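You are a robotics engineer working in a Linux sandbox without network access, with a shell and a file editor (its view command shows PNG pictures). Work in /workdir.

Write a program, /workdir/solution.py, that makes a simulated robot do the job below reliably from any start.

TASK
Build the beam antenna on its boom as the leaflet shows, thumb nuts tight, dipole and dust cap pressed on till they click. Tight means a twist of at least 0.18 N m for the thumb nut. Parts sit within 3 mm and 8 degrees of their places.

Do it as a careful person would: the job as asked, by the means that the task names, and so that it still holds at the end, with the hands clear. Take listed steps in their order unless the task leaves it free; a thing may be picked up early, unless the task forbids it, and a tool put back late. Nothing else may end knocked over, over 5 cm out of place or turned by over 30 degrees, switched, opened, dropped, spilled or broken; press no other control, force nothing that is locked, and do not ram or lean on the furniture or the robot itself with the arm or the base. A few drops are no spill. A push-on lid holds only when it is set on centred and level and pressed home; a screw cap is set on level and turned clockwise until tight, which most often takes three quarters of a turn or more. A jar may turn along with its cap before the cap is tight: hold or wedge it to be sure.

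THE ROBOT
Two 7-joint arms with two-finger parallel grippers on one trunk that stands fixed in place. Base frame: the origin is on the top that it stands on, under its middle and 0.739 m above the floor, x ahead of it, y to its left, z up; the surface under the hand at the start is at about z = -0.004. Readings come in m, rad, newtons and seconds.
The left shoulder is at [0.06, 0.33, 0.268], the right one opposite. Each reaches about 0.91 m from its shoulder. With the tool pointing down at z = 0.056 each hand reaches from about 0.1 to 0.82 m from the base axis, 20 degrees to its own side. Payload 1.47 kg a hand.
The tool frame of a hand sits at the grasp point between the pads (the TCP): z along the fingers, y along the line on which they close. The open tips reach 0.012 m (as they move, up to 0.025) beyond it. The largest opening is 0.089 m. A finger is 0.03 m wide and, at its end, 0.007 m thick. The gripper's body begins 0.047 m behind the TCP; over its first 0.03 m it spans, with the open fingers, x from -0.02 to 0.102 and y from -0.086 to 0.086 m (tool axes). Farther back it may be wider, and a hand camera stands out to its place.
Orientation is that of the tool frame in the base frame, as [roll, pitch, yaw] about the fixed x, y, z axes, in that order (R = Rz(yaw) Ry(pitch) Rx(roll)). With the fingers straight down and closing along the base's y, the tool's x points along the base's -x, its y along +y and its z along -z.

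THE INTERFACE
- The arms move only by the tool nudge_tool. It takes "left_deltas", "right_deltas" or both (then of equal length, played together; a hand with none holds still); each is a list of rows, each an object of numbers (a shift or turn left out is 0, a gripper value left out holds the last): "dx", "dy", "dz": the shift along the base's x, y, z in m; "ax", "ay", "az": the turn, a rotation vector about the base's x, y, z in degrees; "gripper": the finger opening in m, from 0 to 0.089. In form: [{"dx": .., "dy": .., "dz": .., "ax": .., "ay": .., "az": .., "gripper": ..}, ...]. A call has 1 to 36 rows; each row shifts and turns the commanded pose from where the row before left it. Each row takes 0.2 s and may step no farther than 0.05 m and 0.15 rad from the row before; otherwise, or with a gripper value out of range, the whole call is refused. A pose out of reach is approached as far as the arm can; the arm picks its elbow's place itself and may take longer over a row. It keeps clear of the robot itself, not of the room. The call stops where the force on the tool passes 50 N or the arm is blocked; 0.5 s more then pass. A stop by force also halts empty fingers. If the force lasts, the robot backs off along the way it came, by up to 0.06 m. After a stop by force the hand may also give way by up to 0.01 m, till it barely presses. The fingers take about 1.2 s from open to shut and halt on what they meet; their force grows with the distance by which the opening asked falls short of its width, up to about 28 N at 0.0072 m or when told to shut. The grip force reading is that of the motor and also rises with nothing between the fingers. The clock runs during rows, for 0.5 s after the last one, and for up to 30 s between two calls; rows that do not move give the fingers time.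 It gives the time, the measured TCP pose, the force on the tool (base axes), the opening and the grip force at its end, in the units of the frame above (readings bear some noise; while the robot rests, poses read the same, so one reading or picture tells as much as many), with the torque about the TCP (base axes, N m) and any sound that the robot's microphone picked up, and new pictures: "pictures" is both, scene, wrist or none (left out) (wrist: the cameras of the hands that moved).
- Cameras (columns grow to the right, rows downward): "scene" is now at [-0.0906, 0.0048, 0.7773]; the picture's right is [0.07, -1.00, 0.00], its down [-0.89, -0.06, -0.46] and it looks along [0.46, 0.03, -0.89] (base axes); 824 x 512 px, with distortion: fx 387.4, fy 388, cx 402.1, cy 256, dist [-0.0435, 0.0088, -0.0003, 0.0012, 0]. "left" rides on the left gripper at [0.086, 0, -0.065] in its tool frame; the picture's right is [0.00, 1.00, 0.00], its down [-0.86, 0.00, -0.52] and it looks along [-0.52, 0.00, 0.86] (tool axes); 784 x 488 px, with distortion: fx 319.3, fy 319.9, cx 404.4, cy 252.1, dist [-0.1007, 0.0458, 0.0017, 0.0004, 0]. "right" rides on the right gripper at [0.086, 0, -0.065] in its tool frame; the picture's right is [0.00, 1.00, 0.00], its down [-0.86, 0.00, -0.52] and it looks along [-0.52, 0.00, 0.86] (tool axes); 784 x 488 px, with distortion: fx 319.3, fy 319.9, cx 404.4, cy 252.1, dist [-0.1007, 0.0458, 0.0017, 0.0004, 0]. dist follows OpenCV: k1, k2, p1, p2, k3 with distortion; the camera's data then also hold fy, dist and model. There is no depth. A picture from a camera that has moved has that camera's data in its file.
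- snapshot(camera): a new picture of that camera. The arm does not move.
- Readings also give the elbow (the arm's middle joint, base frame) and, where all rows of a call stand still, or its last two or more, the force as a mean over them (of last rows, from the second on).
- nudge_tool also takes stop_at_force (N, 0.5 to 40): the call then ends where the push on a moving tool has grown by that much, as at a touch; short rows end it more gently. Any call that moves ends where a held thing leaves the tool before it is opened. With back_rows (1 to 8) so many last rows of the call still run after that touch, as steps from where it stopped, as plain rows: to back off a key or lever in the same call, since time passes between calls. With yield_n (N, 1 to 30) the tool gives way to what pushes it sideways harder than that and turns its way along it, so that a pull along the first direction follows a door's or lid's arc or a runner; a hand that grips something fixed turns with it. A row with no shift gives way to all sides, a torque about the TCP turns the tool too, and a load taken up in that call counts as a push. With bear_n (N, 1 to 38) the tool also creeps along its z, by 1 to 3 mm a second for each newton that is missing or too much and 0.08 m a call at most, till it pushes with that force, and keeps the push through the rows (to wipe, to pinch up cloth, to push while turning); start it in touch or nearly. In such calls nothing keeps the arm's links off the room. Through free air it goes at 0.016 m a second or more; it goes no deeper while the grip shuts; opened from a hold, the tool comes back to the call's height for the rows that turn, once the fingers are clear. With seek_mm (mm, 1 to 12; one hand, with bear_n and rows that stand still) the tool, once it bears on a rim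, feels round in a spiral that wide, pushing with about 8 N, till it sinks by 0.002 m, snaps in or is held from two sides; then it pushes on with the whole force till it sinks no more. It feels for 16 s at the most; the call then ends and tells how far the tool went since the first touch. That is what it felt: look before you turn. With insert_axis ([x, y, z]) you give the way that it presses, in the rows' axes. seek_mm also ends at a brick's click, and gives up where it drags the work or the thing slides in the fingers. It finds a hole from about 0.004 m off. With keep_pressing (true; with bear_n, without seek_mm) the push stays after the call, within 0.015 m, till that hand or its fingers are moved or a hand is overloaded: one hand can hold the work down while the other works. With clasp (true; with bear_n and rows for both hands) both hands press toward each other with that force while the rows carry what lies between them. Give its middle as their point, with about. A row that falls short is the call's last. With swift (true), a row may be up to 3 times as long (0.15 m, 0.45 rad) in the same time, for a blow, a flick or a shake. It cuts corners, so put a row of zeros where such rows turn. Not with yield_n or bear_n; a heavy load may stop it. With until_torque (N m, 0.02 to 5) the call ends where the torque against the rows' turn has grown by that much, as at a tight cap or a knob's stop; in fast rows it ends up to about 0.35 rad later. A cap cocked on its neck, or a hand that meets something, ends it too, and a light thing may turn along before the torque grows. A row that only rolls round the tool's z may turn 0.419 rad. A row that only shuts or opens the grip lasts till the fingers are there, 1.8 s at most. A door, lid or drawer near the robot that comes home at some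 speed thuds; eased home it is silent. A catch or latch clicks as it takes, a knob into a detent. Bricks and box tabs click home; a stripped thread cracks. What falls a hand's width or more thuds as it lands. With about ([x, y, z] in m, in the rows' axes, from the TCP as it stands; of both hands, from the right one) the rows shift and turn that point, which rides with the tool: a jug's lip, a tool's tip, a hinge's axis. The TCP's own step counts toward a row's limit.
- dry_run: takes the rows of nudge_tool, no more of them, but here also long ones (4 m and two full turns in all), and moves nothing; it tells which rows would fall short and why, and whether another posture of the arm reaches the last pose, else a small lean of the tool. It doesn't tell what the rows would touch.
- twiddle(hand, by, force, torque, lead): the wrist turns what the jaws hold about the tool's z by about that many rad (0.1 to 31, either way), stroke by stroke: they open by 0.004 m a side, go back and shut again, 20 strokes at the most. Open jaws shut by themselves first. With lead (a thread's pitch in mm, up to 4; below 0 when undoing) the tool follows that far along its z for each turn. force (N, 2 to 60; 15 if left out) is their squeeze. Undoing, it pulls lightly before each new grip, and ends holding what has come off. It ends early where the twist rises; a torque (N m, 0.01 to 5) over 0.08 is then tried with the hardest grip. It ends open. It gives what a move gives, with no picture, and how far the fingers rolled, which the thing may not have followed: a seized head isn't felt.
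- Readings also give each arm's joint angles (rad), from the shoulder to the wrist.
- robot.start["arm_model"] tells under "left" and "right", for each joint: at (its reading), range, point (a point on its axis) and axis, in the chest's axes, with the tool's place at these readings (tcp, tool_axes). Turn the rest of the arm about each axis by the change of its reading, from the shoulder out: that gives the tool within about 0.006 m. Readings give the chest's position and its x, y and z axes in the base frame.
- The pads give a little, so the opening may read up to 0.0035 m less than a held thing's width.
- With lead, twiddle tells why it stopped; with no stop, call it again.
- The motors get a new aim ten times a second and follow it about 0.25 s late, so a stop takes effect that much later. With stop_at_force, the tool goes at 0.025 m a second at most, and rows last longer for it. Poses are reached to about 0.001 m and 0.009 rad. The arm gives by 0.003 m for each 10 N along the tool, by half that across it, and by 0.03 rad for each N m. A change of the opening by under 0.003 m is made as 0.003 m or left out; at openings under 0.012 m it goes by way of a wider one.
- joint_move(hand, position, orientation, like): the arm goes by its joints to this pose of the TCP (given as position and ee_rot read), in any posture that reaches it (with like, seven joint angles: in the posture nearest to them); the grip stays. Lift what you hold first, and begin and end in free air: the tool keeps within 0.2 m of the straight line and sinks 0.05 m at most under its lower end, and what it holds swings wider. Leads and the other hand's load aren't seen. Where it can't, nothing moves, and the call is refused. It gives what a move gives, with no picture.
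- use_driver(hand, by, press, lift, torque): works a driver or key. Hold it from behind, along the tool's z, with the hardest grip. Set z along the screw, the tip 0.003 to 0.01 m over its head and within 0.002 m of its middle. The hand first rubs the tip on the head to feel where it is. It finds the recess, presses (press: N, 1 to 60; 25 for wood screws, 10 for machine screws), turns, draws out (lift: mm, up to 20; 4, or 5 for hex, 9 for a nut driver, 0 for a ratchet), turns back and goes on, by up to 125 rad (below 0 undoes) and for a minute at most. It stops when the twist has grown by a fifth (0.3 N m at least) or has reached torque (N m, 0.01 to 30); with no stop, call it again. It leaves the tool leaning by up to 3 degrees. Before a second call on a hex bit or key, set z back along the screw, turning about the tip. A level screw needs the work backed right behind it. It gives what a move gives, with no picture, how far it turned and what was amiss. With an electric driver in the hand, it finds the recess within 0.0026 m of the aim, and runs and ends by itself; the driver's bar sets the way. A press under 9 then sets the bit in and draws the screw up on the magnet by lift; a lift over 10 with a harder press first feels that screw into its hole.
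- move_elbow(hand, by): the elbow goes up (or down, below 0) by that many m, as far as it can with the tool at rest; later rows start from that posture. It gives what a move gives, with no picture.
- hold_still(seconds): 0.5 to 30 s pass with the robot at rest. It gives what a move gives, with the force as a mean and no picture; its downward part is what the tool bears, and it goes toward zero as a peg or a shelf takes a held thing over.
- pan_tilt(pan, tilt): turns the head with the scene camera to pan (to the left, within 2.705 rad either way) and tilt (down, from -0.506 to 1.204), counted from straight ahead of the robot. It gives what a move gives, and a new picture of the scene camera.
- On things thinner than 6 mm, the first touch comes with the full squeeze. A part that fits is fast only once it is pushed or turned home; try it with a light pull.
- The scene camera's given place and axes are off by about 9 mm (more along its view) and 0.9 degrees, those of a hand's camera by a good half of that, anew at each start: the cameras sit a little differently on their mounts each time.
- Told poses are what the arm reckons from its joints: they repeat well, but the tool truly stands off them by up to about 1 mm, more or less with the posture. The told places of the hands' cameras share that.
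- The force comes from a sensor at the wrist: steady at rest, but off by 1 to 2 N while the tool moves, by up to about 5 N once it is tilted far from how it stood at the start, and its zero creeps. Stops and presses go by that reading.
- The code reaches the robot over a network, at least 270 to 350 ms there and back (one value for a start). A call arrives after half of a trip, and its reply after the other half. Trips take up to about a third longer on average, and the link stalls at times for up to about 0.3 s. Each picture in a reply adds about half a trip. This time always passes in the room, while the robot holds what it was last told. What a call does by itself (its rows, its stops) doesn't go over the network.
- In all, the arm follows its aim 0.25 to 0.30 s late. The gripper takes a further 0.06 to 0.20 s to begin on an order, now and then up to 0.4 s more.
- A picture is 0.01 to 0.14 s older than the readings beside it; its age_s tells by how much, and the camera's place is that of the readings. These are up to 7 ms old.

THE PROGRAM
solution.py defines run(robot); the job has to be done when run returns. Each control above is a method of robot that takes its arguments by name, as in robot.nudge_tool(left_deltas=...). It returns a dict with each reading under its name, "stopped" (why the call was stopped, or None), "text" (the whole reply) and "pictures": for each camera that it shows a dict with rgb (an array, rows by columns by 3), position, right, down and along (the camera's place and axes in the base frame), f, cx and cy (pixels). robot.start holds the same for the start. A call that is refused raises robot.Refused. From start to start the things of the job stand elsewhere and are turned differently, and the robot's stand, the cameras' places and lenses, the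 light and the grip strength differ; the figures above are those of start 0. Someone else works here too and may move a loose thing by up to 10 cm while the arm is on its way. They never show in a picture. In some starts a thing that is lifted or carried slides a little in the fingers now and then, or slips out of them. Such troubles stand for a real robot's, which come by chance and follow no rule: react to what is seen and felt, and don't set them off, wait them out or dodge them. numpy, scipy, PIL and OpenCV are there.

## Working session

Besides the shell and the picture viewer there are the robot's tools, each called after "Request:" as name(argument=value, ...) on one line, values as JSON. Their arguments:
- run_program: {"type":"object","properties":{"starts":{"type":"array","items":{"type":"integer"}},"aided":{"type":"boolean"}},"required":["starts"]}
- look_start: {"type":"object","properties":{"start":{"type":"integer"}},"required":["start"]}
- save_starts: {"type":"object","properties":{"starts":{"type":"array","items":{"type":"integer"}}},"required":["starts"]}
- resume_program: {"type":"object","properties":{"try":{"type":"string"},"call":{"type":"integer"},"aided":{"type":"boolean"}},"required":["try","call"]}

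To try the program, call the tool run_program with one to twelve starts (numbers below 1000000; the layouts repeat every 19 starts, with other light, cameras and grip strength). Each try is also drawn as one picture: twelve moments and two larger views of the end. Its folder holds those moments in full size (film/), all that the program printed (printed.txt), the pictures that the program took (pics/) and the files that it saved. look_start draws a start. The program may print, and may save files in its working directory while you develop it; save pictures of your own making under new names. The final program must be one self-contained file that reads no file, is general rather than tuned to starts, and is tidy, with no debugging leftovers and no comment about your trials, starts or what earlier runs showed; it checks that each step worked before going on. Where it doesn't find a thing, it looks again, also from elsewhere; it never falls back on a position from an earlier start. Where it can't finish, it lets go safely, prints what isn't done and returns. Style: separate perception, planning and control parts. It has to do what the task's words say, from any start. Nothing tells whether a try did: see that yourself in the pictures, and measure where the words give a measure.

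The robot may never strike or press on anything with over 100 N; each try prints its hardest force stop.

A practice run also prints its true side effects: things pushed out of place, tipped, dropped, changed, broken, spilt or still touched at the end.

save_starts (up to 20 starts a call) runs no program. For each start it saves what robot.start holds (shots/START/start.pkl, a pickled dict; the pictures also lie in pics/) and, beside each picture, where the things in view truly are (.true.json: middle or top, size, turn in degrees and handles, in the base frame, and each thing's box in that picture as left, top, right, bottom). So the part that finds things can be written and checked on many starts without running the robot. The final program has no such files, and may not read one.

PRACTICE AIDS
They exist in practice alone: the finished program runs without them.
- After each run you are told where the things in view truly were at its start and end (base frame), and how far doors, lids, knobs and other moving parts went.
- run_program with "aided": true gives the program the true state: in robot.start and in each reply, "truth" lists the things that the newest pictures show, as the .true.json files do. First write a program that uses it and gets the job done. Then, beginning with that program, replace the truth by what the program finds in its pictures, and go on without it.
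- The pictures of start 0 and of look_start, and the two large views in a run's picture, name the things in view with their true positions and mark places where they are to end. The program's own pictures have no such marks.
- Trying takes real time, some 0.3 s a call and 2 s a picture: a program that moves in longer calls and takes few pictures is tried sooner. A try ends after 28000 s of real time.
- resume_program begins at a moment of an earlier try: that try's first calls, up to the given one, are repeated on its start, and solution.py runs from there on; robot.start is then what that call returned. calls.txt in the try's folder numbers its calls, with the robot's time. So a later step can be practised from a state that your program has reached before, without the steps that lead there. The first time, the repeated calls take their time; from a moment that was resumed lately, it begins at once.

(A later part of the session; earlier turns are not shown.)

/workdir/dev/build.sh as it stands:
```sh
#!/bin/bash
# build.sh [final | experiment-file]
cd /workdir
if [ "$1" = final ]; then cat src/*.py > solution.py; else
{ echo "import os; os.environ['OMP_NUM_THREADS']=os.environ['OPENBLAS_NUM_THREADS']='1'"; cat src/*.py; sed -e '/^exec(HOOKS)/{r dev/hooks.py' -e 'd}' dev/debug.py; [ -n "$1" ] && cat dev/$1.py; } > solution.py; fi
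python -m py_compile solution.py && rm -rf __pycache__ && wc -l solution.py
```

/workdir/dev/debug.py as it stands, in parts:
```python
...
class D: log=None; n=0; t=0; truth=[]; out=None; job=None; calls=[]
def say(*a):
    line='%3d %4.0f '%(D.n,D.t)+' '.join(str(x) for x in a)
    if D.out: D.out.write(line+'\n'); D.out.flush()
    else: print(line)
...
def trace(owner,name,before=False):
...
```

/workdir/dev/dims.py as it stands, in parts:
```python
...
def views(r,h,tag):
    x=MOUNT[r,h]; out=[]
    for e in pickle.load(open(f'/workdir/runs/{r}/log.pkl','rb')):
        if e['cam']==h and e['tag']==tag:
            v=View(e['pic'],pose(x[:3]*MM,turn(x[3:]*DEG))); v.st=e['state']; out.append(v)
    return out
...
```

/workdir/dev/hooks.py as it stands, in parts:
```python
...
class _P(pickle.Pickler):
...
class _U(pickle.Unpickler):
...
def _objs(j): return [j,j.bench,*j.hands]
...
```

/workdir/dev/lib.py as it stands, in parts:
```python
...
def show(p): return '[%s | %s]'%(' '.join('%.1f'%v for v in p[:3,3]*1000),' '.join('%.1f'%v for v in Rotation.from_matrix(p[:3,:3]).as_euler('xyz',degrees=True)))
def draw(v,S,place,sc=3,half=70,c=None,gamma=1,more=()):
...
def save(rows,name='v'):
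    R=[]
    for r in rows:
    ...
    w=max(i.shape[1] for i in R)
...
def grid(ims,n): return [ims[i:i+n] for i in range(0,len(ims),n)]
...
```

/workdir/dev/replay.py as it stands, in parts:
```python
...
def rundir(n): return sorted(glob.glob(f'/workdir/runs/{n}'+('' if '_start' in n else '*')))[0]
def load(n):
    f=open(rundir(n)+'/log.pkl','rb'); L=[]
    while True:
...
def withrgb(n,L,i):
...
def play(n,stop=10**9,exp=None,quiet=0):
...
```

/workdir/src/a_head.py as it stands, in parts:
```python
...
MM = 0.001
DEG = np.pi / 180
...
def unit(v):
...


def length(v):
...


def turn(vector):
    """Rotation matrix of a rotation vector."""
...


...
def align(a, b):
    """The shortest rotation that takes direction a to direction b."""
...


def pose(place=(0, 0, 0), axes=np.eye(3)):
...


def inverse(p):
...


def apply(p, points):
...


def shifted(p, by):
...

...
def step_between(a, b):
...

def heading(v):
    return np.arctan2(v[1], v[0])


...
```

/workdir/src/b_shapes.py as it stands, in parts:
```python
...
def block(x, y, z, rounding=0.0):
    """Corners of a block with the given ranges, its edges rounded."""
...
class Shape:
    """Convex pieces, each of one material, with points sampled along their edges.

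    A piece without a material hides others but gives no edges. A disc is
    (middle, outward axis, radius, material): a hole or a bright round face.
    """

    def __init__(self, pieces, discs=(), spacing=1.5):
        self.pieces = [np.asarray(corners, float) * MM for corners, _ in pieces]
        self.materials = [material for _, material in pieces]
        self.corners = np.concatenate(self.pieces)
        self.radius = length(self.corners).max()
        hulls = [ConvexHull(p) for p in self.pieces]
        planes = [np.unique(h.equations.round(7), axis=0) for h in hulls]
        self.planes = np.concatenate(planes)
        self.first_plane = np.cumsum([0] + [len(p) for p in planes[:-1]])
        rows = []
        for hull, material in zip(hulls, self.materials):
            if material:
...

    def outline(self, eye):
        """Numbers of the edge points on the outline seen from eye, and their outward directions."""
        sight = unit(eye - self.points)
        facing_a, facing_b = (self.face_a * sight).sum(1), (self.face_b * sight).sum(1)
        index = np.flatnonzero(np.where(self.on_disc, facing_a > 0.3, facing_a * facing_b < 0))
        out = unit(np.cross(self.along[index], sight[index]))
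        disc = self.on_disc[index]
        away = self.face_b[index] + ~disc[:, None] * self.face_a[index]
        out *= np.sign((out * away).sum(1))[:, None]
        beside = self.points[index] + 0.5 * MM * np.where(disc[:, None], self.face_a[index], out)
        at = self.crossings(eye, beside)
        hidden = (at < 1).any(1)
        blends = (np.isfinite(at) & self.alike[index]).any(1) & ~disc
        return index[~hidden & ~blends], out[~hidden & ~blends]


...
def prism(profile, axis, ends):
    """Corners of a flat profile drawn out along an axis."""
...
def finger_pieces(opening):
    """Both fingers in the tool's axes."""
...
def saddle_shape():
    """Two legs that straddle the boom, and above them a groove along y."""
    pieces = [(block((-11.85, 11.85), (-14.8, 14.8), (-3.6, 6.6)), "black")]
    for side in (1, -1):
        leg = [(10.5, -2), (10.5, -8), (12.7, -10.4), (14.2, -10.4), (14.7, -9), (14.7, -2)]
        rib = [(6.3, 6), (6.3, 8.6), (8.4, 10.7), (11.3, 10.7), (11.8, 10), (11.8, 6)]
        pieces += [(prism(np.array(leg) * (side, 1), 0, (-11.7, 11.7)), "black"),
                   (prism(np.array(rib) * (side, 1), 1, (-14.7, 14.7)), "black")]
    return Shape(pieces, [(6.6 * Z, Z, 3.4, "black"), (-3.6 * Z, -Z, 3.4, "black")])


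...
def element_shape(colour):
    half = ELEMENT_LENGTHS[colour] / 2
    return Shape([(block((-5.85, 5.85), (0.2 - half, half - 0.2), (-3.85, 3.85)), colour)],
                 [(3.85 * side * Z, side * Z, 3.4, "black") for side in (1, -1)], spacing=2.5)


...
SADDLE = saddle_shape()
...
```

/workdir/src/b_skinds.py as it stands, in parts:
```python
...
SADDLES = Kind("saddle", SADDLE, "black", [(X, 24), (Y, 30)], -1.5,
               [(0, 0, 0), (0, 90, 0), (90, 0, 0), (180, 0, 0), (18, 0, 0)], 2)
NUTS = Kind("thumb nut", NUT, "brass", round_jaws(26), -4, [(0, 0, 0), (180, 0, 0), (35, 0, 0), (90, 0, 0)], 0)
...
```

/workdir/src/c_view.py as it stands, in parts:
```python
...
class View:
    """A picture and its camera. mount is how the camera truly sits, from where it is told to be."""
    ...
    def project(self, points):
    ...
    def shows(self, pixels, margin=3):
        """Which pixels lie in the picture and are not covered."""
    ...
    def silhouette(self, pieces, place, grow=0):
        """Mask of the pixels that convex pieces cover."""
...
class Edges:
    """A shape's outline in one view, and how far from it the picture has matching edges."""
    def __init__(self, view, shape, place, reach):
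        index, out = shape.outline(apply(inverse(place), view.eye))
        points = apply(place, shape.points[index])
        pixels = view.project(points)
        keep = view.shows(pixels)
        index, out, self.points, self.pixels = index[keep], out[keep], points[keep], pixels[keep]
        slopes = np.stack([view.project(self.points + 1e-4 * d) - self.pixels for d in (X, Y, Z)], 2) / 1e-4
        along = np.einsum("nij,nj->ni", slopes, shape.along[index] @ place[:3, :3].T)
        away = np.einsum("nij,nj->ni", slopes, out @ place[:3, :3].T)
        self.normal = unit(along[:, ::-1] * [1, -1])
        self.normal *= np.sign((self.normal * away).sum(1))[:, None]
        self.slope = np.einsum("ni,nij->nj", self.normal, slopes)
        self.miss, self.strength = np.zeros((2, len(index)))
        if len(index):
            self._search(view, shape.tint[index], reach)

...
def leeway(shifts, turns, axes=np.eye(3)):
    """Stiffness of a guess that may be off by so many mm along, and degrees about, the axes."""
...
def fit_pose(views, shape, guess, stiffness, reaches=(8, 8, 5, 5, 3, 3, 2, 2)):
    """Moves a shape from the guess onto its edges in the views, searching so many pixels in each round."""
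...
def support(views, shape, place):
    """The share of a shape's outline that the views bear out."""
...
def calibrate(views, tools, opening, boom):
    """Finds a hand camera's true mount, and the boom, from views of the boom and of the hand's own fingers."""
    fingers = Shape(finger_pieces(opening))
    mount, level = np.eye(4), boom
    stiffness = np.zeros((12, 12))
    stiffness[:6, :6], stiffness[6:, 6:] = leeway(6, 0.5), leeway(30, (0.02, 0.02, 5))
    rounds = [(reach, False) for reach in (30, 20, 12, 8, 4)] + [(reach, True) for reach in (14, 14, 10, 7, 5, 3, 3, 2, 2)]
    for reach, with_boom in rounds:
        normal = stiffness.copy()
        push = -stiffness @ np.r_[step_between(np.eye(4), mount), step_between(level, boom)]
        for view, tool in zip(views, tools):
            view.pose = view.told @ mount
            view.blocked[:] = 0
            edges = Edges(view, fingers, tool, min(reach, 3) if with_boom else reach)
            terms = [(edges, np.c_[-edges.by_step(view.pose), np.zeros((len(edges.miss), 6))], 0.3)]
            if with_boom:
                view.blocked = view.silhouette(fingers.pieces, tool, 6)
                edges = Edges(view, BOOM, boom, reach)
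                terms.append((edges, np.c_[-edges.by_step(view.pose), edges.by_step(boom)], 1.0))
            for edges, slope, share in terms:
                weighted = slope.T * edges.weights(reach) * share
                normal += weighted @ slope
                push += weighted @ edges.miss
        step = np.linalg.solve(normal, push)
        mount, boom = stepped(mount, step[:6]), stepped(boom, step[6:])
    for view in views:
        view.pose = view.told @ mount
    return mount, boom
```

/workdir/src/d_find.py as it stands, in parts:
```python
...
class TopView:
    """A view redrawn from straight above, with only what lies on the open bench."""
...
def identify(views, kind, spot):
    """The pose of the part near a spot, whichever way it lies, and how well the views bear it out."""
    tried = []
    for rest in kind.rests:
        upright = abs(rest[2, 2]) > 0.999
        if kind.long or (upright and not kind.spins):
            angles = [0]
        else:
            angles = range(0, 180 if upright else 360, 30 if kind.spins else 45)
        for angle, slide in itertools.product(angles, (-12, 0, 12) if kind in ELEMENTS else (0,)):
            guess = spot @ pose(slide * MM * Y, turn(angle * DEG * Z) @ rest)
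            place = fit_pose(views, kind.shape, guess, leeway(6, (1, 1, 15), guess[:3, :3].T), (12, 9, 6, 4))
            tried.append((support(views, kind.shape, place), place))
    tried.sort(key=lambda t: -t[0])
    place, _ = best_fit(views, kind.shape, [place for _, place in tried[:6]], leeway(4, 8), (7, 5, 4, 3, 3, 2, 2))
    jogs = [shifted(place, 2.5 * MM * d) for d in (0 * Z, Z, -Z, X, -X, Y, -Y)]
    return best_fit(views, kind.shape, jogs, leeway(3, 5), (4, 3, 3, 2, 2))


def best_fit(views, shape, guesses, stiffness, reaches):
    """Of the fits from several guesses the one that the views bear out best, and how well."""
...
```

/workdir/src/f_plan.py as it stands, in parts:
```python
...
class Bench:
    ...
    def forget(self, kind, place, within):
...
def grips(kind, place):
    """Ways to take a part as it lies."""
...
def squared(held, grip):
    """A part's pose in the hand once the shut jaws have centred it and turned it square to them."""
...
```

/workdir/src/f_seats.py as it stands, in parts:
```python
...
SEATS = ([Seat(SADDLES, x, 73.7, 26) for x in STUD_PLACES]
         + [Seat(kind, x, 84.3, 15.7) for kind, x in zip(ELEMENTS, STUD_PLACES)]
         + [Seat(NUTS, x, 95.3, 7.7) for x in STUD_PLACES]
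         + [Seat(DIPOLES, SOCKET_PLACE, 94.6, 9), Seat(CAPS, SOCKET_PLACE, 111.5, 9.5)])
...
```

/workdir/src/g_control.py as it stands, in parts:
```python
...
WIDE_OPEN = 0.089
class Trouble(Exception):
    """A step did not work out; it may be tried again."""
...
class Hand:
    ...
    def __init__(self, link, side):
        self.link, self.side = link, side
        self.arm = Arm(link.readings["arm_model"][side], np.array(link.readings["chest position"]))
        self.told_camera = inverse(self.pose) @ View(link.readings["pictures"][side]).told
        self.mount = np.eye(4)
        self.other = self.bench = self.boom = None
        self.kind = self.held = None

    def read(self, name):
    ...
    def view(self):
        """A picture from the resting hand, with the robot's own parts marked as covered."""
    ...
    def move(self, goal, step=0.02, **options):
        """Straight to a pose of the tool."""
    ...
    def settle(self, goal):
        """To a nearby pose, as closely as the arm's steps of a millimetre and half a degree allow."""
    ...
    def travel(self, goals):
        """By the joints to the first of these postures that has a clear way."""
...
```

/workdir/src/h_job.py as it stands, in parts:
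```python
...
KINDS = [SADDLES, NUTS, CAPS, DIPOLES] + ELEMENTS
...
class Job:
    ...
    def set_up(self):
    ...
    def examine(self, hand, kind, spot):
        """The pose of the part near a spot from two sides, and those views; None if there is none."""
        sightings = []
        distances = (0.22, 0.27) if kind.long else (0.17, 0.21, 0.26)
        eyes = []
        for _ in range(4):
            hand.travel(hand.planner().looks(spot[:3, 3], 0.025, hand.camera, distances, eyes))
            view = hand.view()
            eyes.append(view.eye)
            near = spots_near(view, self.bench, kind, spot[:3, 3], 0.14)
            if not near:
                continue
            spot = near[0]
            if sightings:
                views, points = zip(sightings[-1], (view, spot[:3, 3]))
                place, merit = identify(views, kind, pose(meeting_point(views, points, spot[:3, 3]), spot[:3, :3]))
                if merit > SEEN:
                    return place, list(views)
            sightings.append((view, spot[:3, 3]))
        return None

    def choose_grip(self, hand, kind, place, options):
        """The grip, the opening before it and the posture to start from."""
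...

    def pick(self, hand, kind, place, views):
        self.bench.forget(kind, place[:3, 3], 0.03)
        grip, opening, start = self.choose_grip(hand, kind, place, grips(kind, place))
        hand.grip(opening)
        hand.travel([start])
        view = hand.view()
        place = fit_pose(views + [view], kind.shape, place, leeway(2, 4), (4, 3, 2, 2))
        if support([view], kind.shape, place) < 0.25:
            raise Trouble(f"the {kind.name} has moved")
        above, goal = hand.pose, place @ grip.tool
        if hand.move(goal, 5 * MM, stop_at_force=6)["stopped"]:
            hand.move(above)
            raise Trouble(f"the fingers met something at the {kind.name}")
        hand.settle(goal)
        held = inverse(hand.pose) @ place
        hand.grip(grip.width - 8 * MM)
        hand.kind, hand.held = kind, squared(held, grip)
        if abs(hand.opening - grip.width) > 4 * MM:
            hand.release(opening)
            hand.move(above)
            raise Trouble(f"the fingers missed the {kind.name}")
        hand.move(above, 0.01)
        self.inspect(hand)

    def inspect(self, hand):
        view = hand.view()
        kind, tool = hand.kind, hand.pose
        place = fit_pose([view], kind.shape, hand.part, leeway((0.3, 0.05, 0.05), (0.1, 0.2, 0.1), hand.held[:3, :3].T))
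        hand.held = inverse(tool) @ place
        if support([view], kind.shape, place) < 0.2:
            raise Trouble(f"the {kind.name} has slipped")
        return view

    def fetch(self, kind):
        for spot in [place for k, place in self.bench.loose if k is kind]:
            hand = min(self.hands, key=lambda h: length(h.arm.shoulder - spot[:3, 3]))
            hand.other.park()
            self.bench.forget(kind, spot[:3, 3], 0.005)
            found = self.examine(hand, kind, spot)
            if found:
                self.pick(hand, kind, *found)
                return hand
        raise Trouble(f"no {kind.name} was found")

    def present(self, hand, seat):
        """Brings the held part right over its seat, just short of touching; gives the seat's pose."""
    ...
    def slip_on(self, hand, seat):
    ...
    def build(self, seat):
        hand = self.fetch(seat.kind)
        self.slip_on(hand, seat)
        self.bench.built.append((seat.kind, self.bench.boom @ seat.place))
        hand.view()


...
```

View /workdir/pics/v.png

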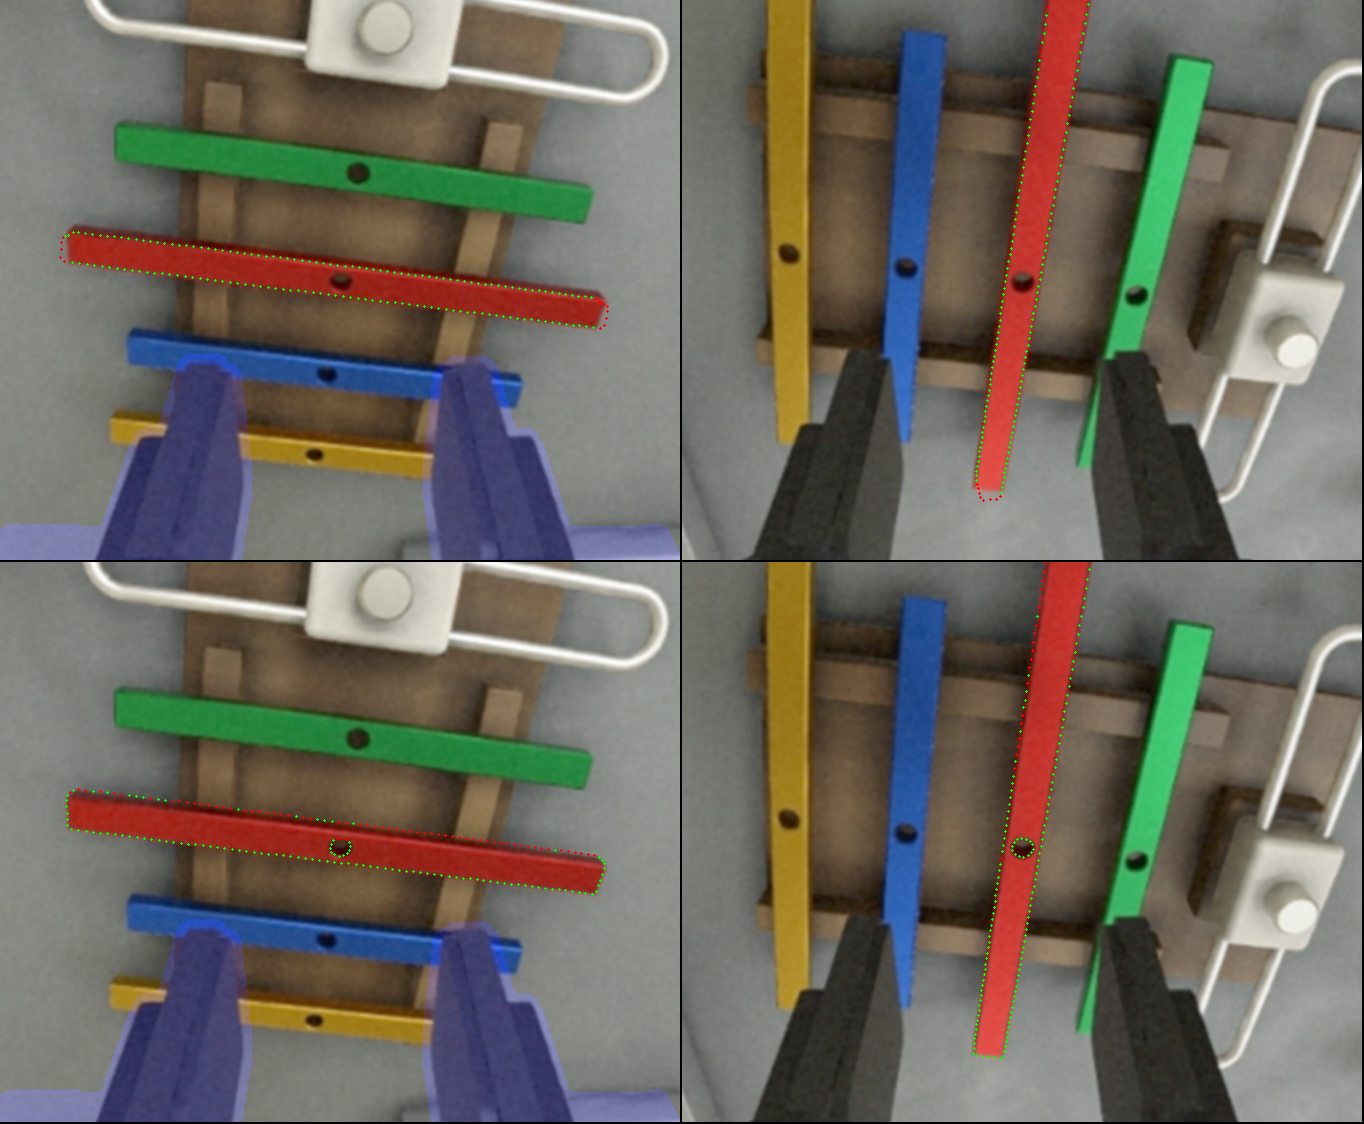

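```bash
cd /workdir && python - <<'E'
p='/workdir/src/b_shapes.py'; s=open(p).read()
s=s.replace('''a hole or a bright round face.
    """

    def __init__(self, pieces, discs=(), spacing=1.5):
''','''a hole or a bright round face.
    With top_only, just the face that is turned up to the light gives edges.
    """

    def __init__(self, pieces, discs=(), spacing=1.5, top_only=False):
        self.top_only = top_only
''')
s=s.replace('''    def outline(self, eye):
        """Numbers of the edge points on the outline seen from eye, and their outward directions."""
        sight = unit(eye - self.points)
''','''    def outline(self, place, eye):
        """Numbers of the edge points on the outline seen from eye, and their outward directions."""
        if self.top_only:
            up_a, up_b = self.face_a @ place[2, :3] > 0.707, self.face_b @ place[2, :3] > 0.707
            index = np.flatnonzero(up_a | (up_b & ~self.on_disc))
            return index, np.where(up_a[:, None], self.face_b, self.face_a)[index]
        eye = apply(inverse(place), eye)
        sight = unit(eye - self.points)
''')
s=s.replace('''"black") for side in (1, -1)], spacing=2.5)''','''"black") for side in (1, -1)], spacing=2, top_only=True)''')
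open(p,'w').write(s)
p='/workdir/src/c_view.py'; s=open(p).read()
s=s.replace("shape.outline(apply(inverse(place), view.eye))","shape.outline(place, view.eye)")
s=s.replace("mount, level = np.eye(4), boom","mount = np.eye(4)\n    boom = level = levelled(boom)").replace("leeway(6, 0.5), leeway(30","leeway((4, 4, 10), 0.5), leeway(30")
open(p,'w').write(s)
p='/workdir/src/a_head.py'; s=open(p).read()
s=s.replace('''def heading(v):''','''def levelled(p):
    """The pose with the axis that is nearest to upright set exactly so."""
    axis = p[:3, np.abs(p[2, :3]).argmax()]
    return pose(p[:3, 3], align(axis * np.sign(axis[2]), Z) @ p[:3, :3])


def heading(v):''')
open(p,'w').write(s)
p='/workdir/src/d_find.py'; s=open(p).read()
s=s.replace('''    return best_fit(views, kind.shape, jogs, leeway(3, 5), (4, 3, 3, 2, 2))
''','''    place, _ = best_fit(views, kind.shape, jogs, leeway(3, 5), (4, 3, 3, 2, 2))
    return refine(views, kind.shape, place)


def refine(views, shape, place):
    """A last fit of a lying part, which is taken to lie flat unless the views clearly say otherwise."""
    free, merit = best_fit(views, shape, [place], leeway(2, 4), (4, 3, 2, 2))
    flat = levelled(free)
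    tilt = length(step_between(free, flat)[3:])
    flat, flat_merit = best_fit(views, shape, [flat], leeway(2, (0.02, 0.02, 4), flat[:3, :3].T), (3, 2, 2))
    return (flat, flat_merit) if flat_merit > merit - (0.15 if tilt < 10 * DEG else 0) else (free, merit)
''')
open(p,'w').write(s)
E
cd dev; cat > t10.py <<'E'
from replay import *
rows=[]
for n in ('010_start11','010_start13'):
    V=[]
    Job.survey=lambda s,v: V.append(v)
    job,F=play(n,57,None,999)
    print(show(inverse(job.bench.boom)@job.bench.leaflet),show(inverse(job.bench.boom)@job.bench.board))
    for v in V:
        tv=TopView(v,job.bench)
        rows.append(cv2.resize((np.clip(tv.relative*110,0,255)*(0.4+0.6*tv.open[...,None])).astype(np.uint8)[::-1],None,fx=.48,fy=.48,interpolation=cv2.INTER_AREA))
save(grid(rows,4))
E
python t10.py
```

```text
[-2.7 254.0 -0.0 | 0.0 -0.0 0.0] [333.4 19.3 -0.0 | -0.0 0.0 0.2]
[5.1 227.0 -0.0 | -0.0 -0.0 0.1] [332.9 20.0 -0.0 | -0.0 0.0 0.0]
```

View /workdir/pics/v.png

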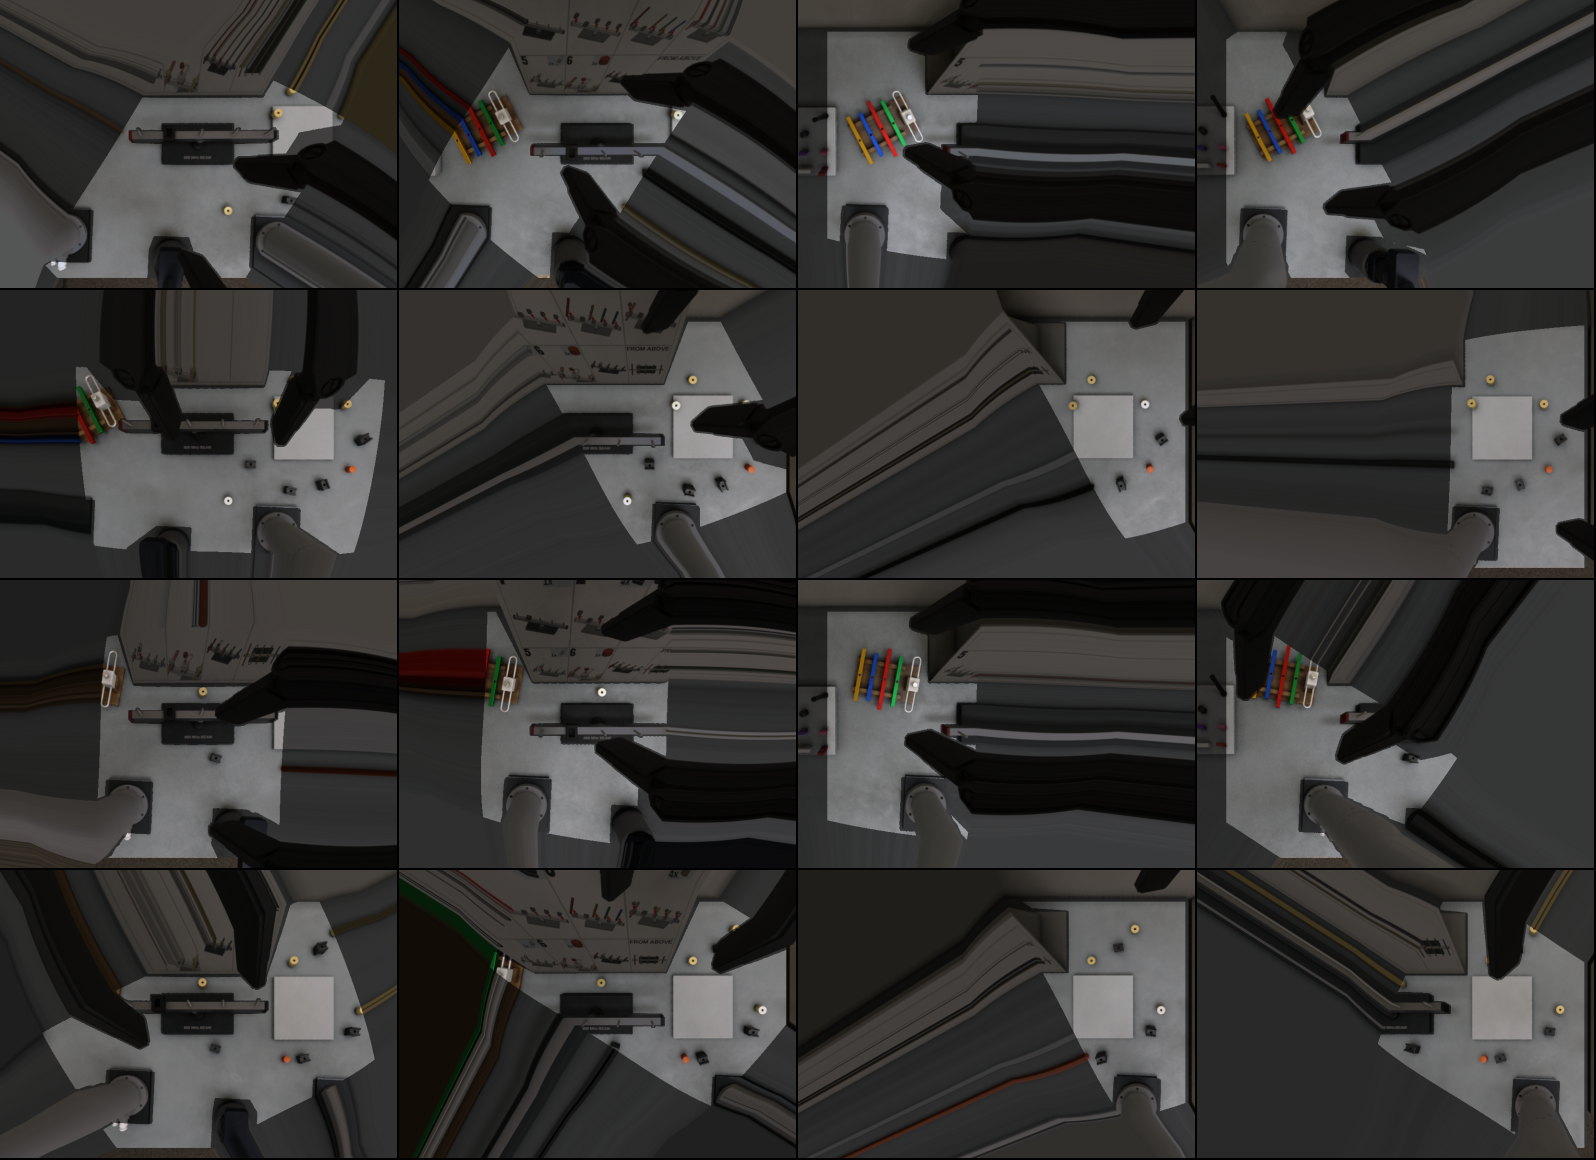

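```bash
cd /workdir && python - <<'E'
p='/workdir/src/h_job.py'; s=open(p).read()
a=s.index("    def pick("); b=s.index("    def inspect(")
s=s[:a]+'''    def look_again(self, hand, kind, place, views):
        """The part's pose with one more view, which has to show that it still lies there."""
        views.append(hand.view())
        if support(views[-1:], kind.shape, fit_pose(views[-1:], kind.shape, place, leeway(0.5, 1), (5, 3, 2))) < 0.25:
            raise Trouble(f"the {kind.name} has been moved")
        return refine(views, kind.shape, place)[0]

    def pick(self, hand, kind, place, views):
        self.bench.forget(kind, place[:3, 3], 0.03)
        grip, opening, start = self.choose_grip(hand, kind, place, grips(kind, place))
        hand.grip(opening)
        hand.travel([start])
        above = hand.pose
        try:
            place = self.look_again(hand, kind, place, views)
            if hand.move(place @ grip.tool, 5 * MM, stop_at_force=6)["stopped"]:
                raise Trouble(f"the fingers met something at the {kind.name}")
            hand.settle(place @ grip.tool)
            place = self.look_again(hand, kind, place, views)
            held = inverse(hand.pose) @ place
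            hand.grip(grip.width - 10 * MM)
            if abs(hand.opening - grip.width) > 4 * MM:
                hand.grip(opening)
                raise Trouble(f"the fingers missed the {kind.name}")
        except Trouble:
            hand.move(above)
            self.bench.loose.insert(0, (kind, place))
            raise
        hand.kind, hand.held = kind, squared(held, grip)
        hand.move(above, 0.01)
        self.inspect(hand)

'''+s[b:]
s=s.replace('''        hand = self.fetch(seat.kind)
        self.slip_on(hand, seat)''','''        try:
            hand = self.fetch(seat.kind)
        except Trouble:
            hand = self.fetch(seat.kind)
        self.slip_on(hand, seat)''')
s=s.replace('''        eyes = []
''','''        eyes = []
        hand.grip(WIDE_OPEN)
''')
open(p,'w').write(s)
E
cat >> dev/hooks.py <<'E'
_la=Job.look_again
def _l2(self,hand,kind,place,views):
    p=_la(self,hand,kind,place,views); say('   again',(step_between(place,p)/[MM,MM,MM,DEG,DEG,DEG]).round(1),'%.2f'%support(views[-1:],kind.shape,p)); return p
Job.look_again=_l2
E
cat > dev/x1.py <<'E'
def _survey(self,view):
    T=D.T0
    self.bench.loose=[(k,pose(x['centre'],turn(x['yaw']*DEG*Z))) for k in KINDS for x in T if x['name'].endswith(k.name)]
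Job.survey=_survey
def experiment(robot):
    D.T0=robot.start['truth']
    job=Job(robot); job.set_up()
    for i in (0,4,1,5): job.build(SEATS[i])
    _P(open('state%d.pkl'%D.n,'wb')).dump([dict(o.__dict__) for o in _objs(job)])
    hand=job.fetch(NUTS); job.present(hand,SEATS[8])
    _P(open('state%d.pkl'%D.n,'wb')).dump([dict(o.__dict__) for o in _objs(job)])
E
dev/build.sh x1; cat > dev/tr.sh <<'E'
#!/bin/bash
for f in /workdir/runs/$1*/trace.txt; do echo "== $f"; grep -v -e '^  File' -e '^     *[a-z~^]' -e '^$' -e Traceback $f | awk -v a=${2:-0} -v b=${3:-99999} '$1+0>=a && $1+0<=b || $1 !~ /^[0-9]+$/' | cut -c1-${W:-230}; done
E
chmod +x dev/tr.sh
```

```text
1639 solution.py
```

Request:
run_program(starts=[13], aided=true)

```text
start 13: the program ran to its end; ended at 274 s after 176 calls; force stops 0; side effects: beam saddle1 is still touched; picture: runs/011_start13/film.png
truly, at the start (base frame, m): element saddle middle [0.547, -0.252, 0.004], turned -168.0 degrees; red element middle [0.445, 0.477, 0.015], turned -98.0 degrees; element saddle middle [0.199, -0.214, 0.004], turned -161.0 degrees; gold element middle [0.455, 0.552, 0.015], turned -98.0 degrees; element saddle middle [0.218, 0.062, 0.004], turned -15.0 degrees; green element middle [0.44, 0.439, 0.015], turned -98.0 degrees; element saddle middle [0.291, -0.365, 0.004], turned -5.0 degrees; blue element middle [0.45, 0.515, 0.015], turned -98.0 degrees; thumb nut middle [0.422, 0.112, 0.0], turned 4.0 degrees; thumb nut middle [0.36, -0.393, 0.0], turned -175.0 degrees; thumb nut middle [0.504, -0.17, 0.0], turned -88.0 degrees; thumb nut middle [0.608, -0.301, 0.0], turned -156.0 degrees; loop dipole middle [0.434, 0.394, 0.024], turned -98.0 degrees; dust cap middle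 [0.195, -0.162, 0.001], turned 171.0 degrees; antenna leaflet middle [0.551, 0.125, 0.126], turned -87.0 degrees; antenna boom middle [0.324, 0.12, 0.041], turned -87.0 degrees
truly, at the end (base frame, m): element saddle middle [0.316, 0.283, 0.067], turned -87.0 degrees; red element middle [0.317, 0.283, 0.077], turned -87.0 degrees; element saddle middle [0.324, 0.13, 0.105], turned -87.0 degrees; gold element middle [0.455, 0.552, 0.015], turned -98.0 degrees; element saddle middle [0.218, 0.062, 0.004], turned -15.0 degrees; green element middle [0.44, 0.439, 0.015], turned -98.0 degrees; blue element middle [0.45, 0.515, 0.015], turned -98.0 degrees; thumb nut middle [0.422, 0.112, 0.0], turned 4.0 degrees; thumb nut middle [0.504, -0.17, 0.0], turned -88.0 degrees; thumb nut middle [0.608, -0.301, 0.0], turned -156.0 degrees; loop dipole middle [0.434, 0.394, 0.024], turned -98.0 degrees; dust cap middle [0.195, -0.162, 0.001], turned 171.0 degrees; antenna boom middle [0.324, 0.12, 0.041], turned -87.0 degrees; antenna leaflet middle [0.551, 0.125, 0.126], turned -87.0 degrees; plan key middle [0.23, 0.648, 0.024], turned -87.0 degrees; pink channel crystal middle [0.283, 0.651, 0.019], turned -87.0 degrees
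```

```bash
cd /workdir && dev/tr.sh 011 50
```

```text
== /workdir/runs/011_start13/trace.txt
 57   85 ## build  saddle 31 mm from 
 64   95 identify saddle [547.6 -252.2 3.6 | -0.0 -0.0 11.8] 0.72 err [ 0.6 -0.2 -0.4] yaw -168.0 tilt 0
 64   95 choose_grip  right saddle [547.6 -252.2 3.6 | -0.0 -0.0 11.8]  -> grip(w24 lean0 c0.0) 0.04 
 77  117 identify saddle [618.1 -183.7 3.7 | -0.0 -0.0 15.8] 0.68 err [ 0.1  0.3 -0.3] yaw -163.0 tilt 0
 77  117 choose_grip  right saddle [618.1 -183.7 3.7 | -0.0 -0.0 15.8]  -> grip(w24 lean0 c0.0) 0.04 
 82  125    again [-0.1 -0.   0.2  0.  -0.   0.5] 0.70
 85  130    again [-0.  -0.   0.1 -0.  -0.   0.1] 0.55
 89  135 inspect [-0.1 0.0 23.5 | -179.7 -0.0 -90.0] -> [-0.3 -0.0 23.5 | -179.7 0.0 -90.0] sup 0.58 open 23.9 err [ 0.4 -0.1  0.2] yaw -164.0 tilt 1
 95  145 inspect [-0.3 -0.0 23.5 | -179.7 0.0 -90.0] -> [0.4 -0.0 23.5 | -179.7 0.0 -90.0] sup 0.61 open 23.9 err [0.8 0.4 1.7] yaw -87.0 tilt 0
 96  148 present goal-nominal [-0.24 -0.18 -0.1 ] part-goal [-0.13  0.11 28.32]
106  164 let_go at [-163.5 0.5 75.3 | -0.0 -0.1 179.9] [-0.2 -2.2  5.2]
110  168 ## build  red element 31 mm 
120  186 identify red element [446.1 476.8 14.8 | -0.0 0.0 -97.4] 0.94 err [ 1.1 -0.2 -0.2] yaw -98.0 tilt 0
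120  186 choose_grip  left red element [446.1 476.8 14.8 | -0.0 0.0 -97.4]  -> grip(w12 lean0 c0.0) 0.023 
124  192    again [-0.3  0.   0.7  0.   0.   0. ] 0.92
127  197    again [ 0.1  0.1 -0.  -0.  -0.  -0. ] 0.72
131  202 inspect [0.1 0.0 23.2 | 179.9 0.0 90.0] -> [-0.0 -0.1 23.2 | 179.9 0.0 89.7] sup 0.66 open 12.1 err [ 1.3 -0.2  0.1] yaw -97.0 tilt 0
137  211 inspect [-0.0 -0.1 23.2 | 179.9 0.0 89.7] -> [0.2 -0.1 23.2 | 179.9 0.0 89.8] sup 0.73 open 12.1 err [ 0.9  0.3 -0.2] yaw -88.0 tilt 0
139  215 present goal-nominal [ 0.66  0.68 -0.21] part-goal [ 0.52  0.5  18.17]
147  227 let_go at [-163.9 1.5 86.3 | -0.0 -0.1 0.2] [-2.1  0.4  4.9]
151  232 ## build  saddle 186 mm from
159  247 identify saddle [199.2 -214.2 3.7 | -0.0 -0.0 19.2] 0.77 err [ 0.2 -0.2 -0.3] yaw -161.0 tilt 0
159  247 choose_grip  right saddle [199.2 -214.2 3.7 | -0.0 -0.0 19.2]  -> grip(w30 lean-30 c3.3) 0.046 
163  253    again [ 0.  -0.1  0.1 -0.  -0.  -0. ] 0.57
167  259    again [-0.   0.   0.1 -0.  -0.   0.2] 0.56
171  265 inspect [7.0 0.0 21.1 | 180.0 29.9 0.0] -> [6.6 -0.0 21.1 | 180.0 30.0 -0.0] sup 0.64 open 30.1 err [-0.  -0.1 -0. ] yaw -161.0 tilt 0
176  273 !! build  saddle 186 mm from TROUBLE the saddle has slipped
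<run_path>.Trouble: the saddle has slipped
176  273 END cpu 9
```

```bash
cd /workdir/dev && cat >> replay.py <<'E'
def state(n,call=None):
    fs=sorted(glob.glob(rundir(n)+'/state*.pkl'),key=lambda f:int(f.split('state')[-1][:-4]))
    if call is not None: fs=[f for f in fs if int(f.split('state')[-1][:-4])<=call] or fs[:1]
    return lib._U(open(fs[-1],'rb')).load()
class Shot:
    """hand view at snapshot call i, with tool pose, opening and truth"""
    def __init__(s,n,i,L=None):
        L=L or load(n); S=state(n,i); r=withrgb(n,L,i); s.side=side=list(r['pictures'])[0]
        H=S[2 if side=='left' else 3]; s.boom=H['boom']; s.view=View(r['pictures'][side],H['mount']); s.truth=r.get('truth',[])
        j=i
        while isinstance(L[j][2],str) or side+'_position' not in L[j][2]: j-=1
        q=L[j][2]; s.tool=pose(q[side+'_position'],Rotation.from_euler('xyz',q[side+'_ee_rot']).as_matrix()); s.opening=q[side+'_opening']
        s.view.blocked=s.view.silhouette([c*MM for c,_ in finger_pieces(s.opening)],s.tool,4)
    def true(s,name):
        x=min([x for x in s.truth if x['name'].endswith(name)],key=lambda x:length(x['centre']-s.tool[:3,3])); return pose(x['centre'],turn(x['yaw']*DEG*Z)),x['tilt']
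E
cat > t9.py <<'E'
from replay import *
ims=[]
for i,held in ((89,[-.1,0,23.5,-179.7,0,-90]),(95,[-.1,0,23.5,-179.7,0,-90]),(171,[7,0,21.1,180,30,0]),(176,[7,0,21.1,180,30,0])):
    s=Shot('011',i); p,t=s.true('saddle'); print(i,show(inverse(s.tool)@p),t,s.opening)
    h=pose(np.array(held[:3])*MM,Rotation.from_euler('xyz',held[3:],degrees=True).as_matrix())
    s.view.blocked[:]=0
    ims.append(draw(s.view,SADDLE,s.tool@h,4.5,(72,62),gamma=0.5))
save(grid(ims,2))
E
python t9.py
```

```text
89 [-0.5 0.3 23.7 | -179.8 0.1 90.2] 1 0.0239
95 [-0.4 0.4 25.2 | 179.7 0.2 89.6] 0 0.0239
171 [6.7 -0.1 21.0 | 179.8 -30.3 -179.7] 0 0.0301
176 [10.1 0.5 20.8 | -179.5 -30.2 179.4] 1 0.0301
```

View /workdir/pics/v.png

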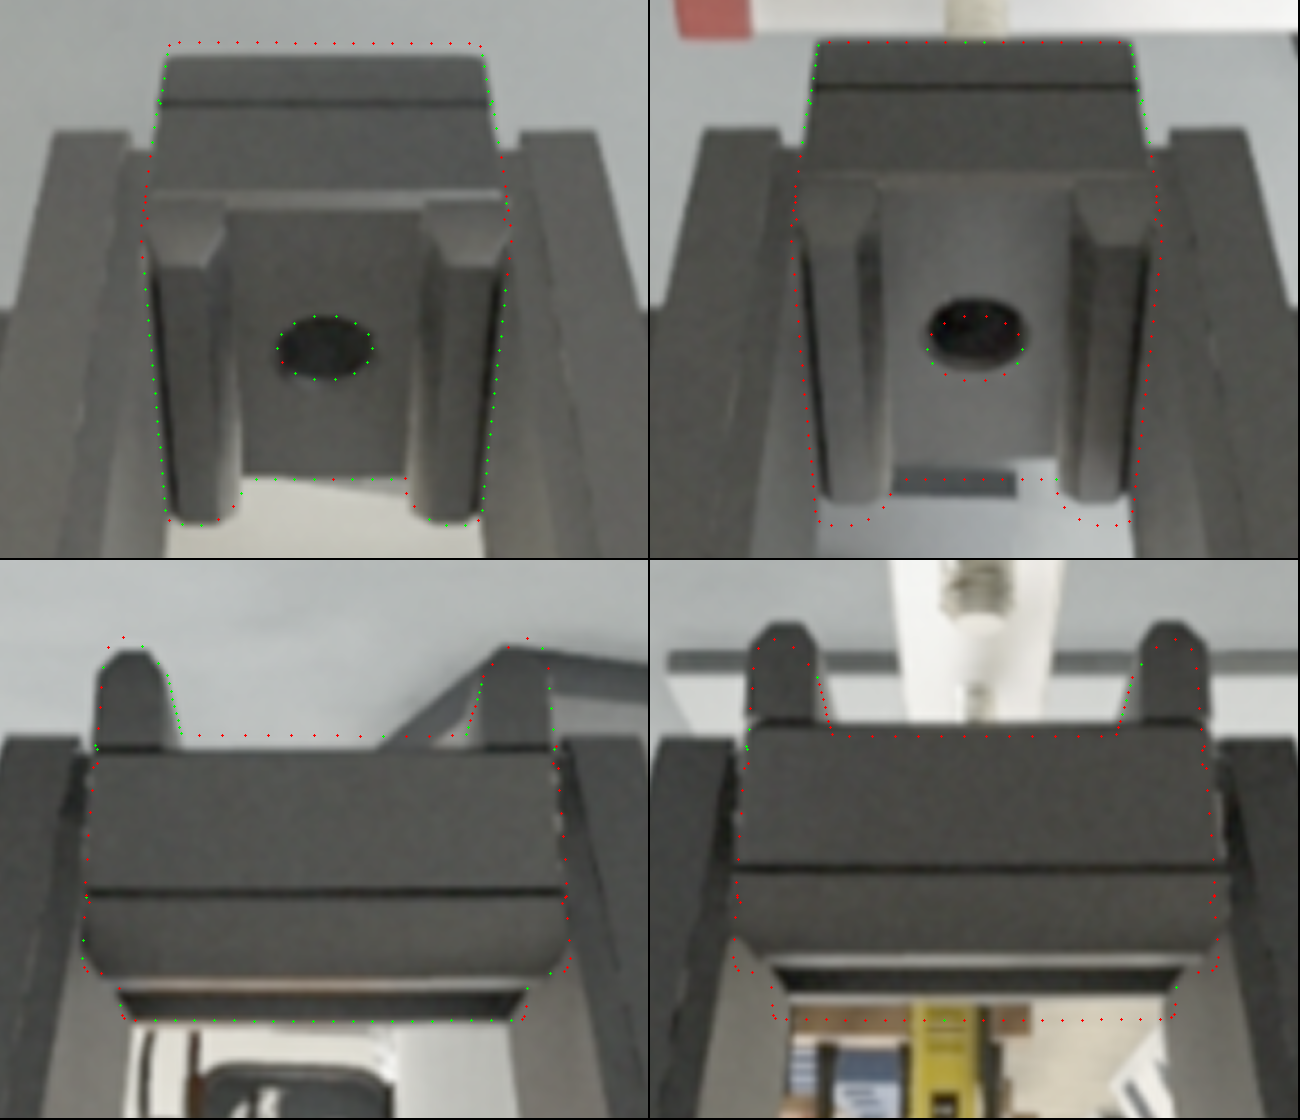

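```bash
cd /workdir/dev && cat > dims.py <<'E'
from replay import *
def groups(runs,name,kind,maxd=0.25):
    G={}
    for n in runs:
        L=load(n)
        for i,l in enumerate(L):
            if l[0]=='snapshot' and not isinstance(l[2],str) and 'scene' not in l[2]['pictures']:
                eye=np.array(list(l[2]['pictures'].values())[0]['position'])
                T=[x for x in l[2].get('truth',[]) if x['name'].endswith(name) and length(x['centre']-eye)<maxd and x['tilt']<2 and x['centre'][2]<0.04]
                if T:
                    s=Shot(n,i,L)
                    for x in T:
                        if s.view.shows(s.view.project(np.array(x['centre']))): G.setdefault((n,s.side,tuple(x['centre']),x['yaw']),[]).append(s.view)
    return [[v,pose(k[2],turn(k[3]*DEG*Z))] for k,v in G.items() if len(v)>=3]
def score(G,S):
    v=np.concatenate([(lambda e:e.strength*np.exp(-(e.miss/0.9)**2))(Edges(w,S,p,3)) for V,p in G for w in V]); return v.mean()
def tune(G,make,P,passes=(0.5,0.4,0.25,0.15,0.1)):
    T=[p for _,p in G]
    for st in passes:
        S=make(**P)
        for g,t in zip(G,T): g[1]=fit_pose(g[0],S,t,leeway(0.3,(0.01,0.01,1)),(3,2,2))
        best=score(G,S)
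        for k in P:
            for d in (st,-st):
                n=0
                while n<4:
                    Q=dict(P); Q[k]=round(P[k]+d,2)
                    try: sc=score(G,make(**Q))
                    except Exception: break
                    if sc<=best+2e-4: break
                    P.update(Q); best=sc; n+=1
                if n: break
        print('%.3f'%best,P,'dz',np.mean([(g[1][2,3]-t[2,3])*1000 for g,t in zip(G,T)]).round(2))
def saddle(hx,hy,b,t,li,lk,lbi,lbo,lo,lz,ri,rk,rti,rto,ro,rz,r):
    pieces=[(block((-hx,hx),(-hy,hy),(b,t)),'black')]
    for side in (1,-1):
        leg=[(li,-2),(li,lk),(lbi,lz),(lbo,lz),(hy-.1,lo),(hy-.1,-2)]
        rib=[(ri,6),(ri,rk),(rti,rz),(rto,rz),(hx-.05,ro),(hx-.05,6)]
        pieces+=[(prism(np.array(leg)*(side,1),0,(-hx+.15,hx-.15)),'black'),(prism(np.array(rib)*(side,1),1,(-hy+.1,hy-.1)),'black')]
    return Shape(pieces,[(t*Z,Z,r,'black'),(b*Z,-Z,r,'black')])
if __name__=='__main__':
    G=groups(['010_start11','010_start13','011'],'saddle',SADDLES); print([len(g[0]) for g in G])
    tune(G,saddle,dict(hx=11.85,hy=14.8,b=-2.6,t=6.8,li=10.5,lk=-8,lbi=12,lbo=13.5,lo=-8,lz=-10.4,ri=6.3,rk=8.6,rti=8,rto=10.6,ro=8.6,rz=10.7,r=3.4))
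E
python dims.py
```

```text
[3, 3, 3, 3, 3, 5, 4]
0.620 {'hx': 11.85, 'hy': 14.8, 'b': -3.1, 't': 6.3, 'li': 10.5, 'lk': -8, 'lbi': 12, 'lbo': 13.5, 'lo': -8.5, 'lz': -9.4, 'ri': 6.3, 'rk': 8.6, 'rti': 8.5, 'rto': 11.1, 'ro': 9.6, 'rz': 10.2, 'r': 3.4} dz -0.08
0.645 {'hx': 11.85, 'hy': 14.8, 'b': -3.1, 't': 6.3, 'li': 10.5, 'lk': -8, 'lbi': 12, 'lbo': 14.3, 'lo': -8.5, 'lz': -9.4, 'ri': 6.3, 'rk': 9.0, 'rti': 8.5, 'rto': 11.5, 'ro': 9.6, 'rz': 9.8, 'r': 3.4} dz -0.07
0.654 {'hx': 11.85, 'hy': 14.8, 'b': -3.1, 't': 6.3, 'li': 10.5, 'lk': -8, 'lbi': 12, 'lbo': 14.3, 'lo': -8.25, 'lz': -9.4, 'ri': 6.3, 'rk': 9.25, 'rti': 8.5, 'rto': 11.0, 'ro': 9.6, 'rz': 9.8, 'r': 3.65} dz -0.03
0.658 {'hx': 11.85, 'hy': 14.8, 'b': -3.1, 't': 6.15, 'li': 10.65, 'lk': -8.15, 'lbi': 12, 'lbo': 14.3, 'lo': -8.25, 'lz': -9.4, 'ri': 6.3, 'rk': 9.25, 'rti': 8.5, 'rto': 11.0, 'ro': 9.6, 'rz': 9.8, 'r': 3.5} dz -0.05
0.661 {'hx': 11.95, 'hy': 14.8, 'b': -3.1, 't': 6.15, 'li': 10.65, 'lk': -8.15, 'lbi': 12.1, 'lbo': 14.3, 'lo': -8.25, 'lz': -9.4, 'ri': 6.3, 'rk': 9.25, 'rti': 8.5, 'rto': 11.0, 'ro': 9.5, 'rz': 9.8, 'r': 3.6} dz -0.02
```

```bash
cd /workdir && python - <<'E'
p='/workdir/src/b_shapes.py'; s=open(p).read()
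s=s.replace("(-14.8, 14.8), (-3.6, 6.6))","(-14.8, 14.8), (-2.8, 6.5))").replace('[(6.6 * Z, Z, 3.4, "black"), (-3.6 * Z, -Z, 3.4, "black")]','[(6.5 * Z, Z, 3.5, "black"), (-2.8 * Z, -Z, 3.5, "black")]')
s=s.replace("(12.7, -10.4), (14.2, -10.4), (14.7, -9)","(12, -9.7), (13.8, -9.7), (14.7, -8.3)").replace("(6.3, 8.6), (8.4, 10.7), (11.3, 10.7), (11.8, 10)","(6.3, 8.9), (8.2, 10.3), (10.8, 10.3), (11.8, 9)")
open(p,'w').write(s)
p='/workdir/src/d_find.py'; s=open(p).read()
s+='''

def find_in_hand(view, shape, tool, held):
    """A part's pose between the jaws, how well the view bears it out, and whether it has slid."""
    axes = held[:3, :3].T
    place, merit = best_fit([view], shape, [tool @ held], leeway((0.1, 0.05, 0.05), 0.1, axes), (3, 2, 2))
    guesses = [tool @ shifted(held, np.array([x, 0, z]) * MM) for x in (-8, -4, 0, 4, 8) for z in (-3, 0, 3)]
    slid, slid_merit = best_fit([view], shape, guesses, leeway((3, 0.05, 3), (0.1, 3, 0.1), axes), (6, 5, 4, 3, 2, 2))
    if slid_merit > merit + 0.1:
        return inverse(tool) @ slid, slid_merit, True
    return inverse(tool) @ place, merit, False
'''
open(p,'w').write(s)
p='/workdir/src/h_job.py'; s=open(p).read()
a=s.index("        kind, tool = hand.kind, hand.pose"); b=s.index("    def fetch(")
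s=s[:a]+'''        hand.held, merit, slid = find_in_hand(view, hand.kind.shape, hand.pose, hand.held)
        if merit < 0.25:
            raise Trouble(f"the {hand.kind.name} has slipped")
        return view

'''+s[b:]
open(p,'w').write(s)
E
dev/build.sh x1
```

```text
1648 solution.py
```

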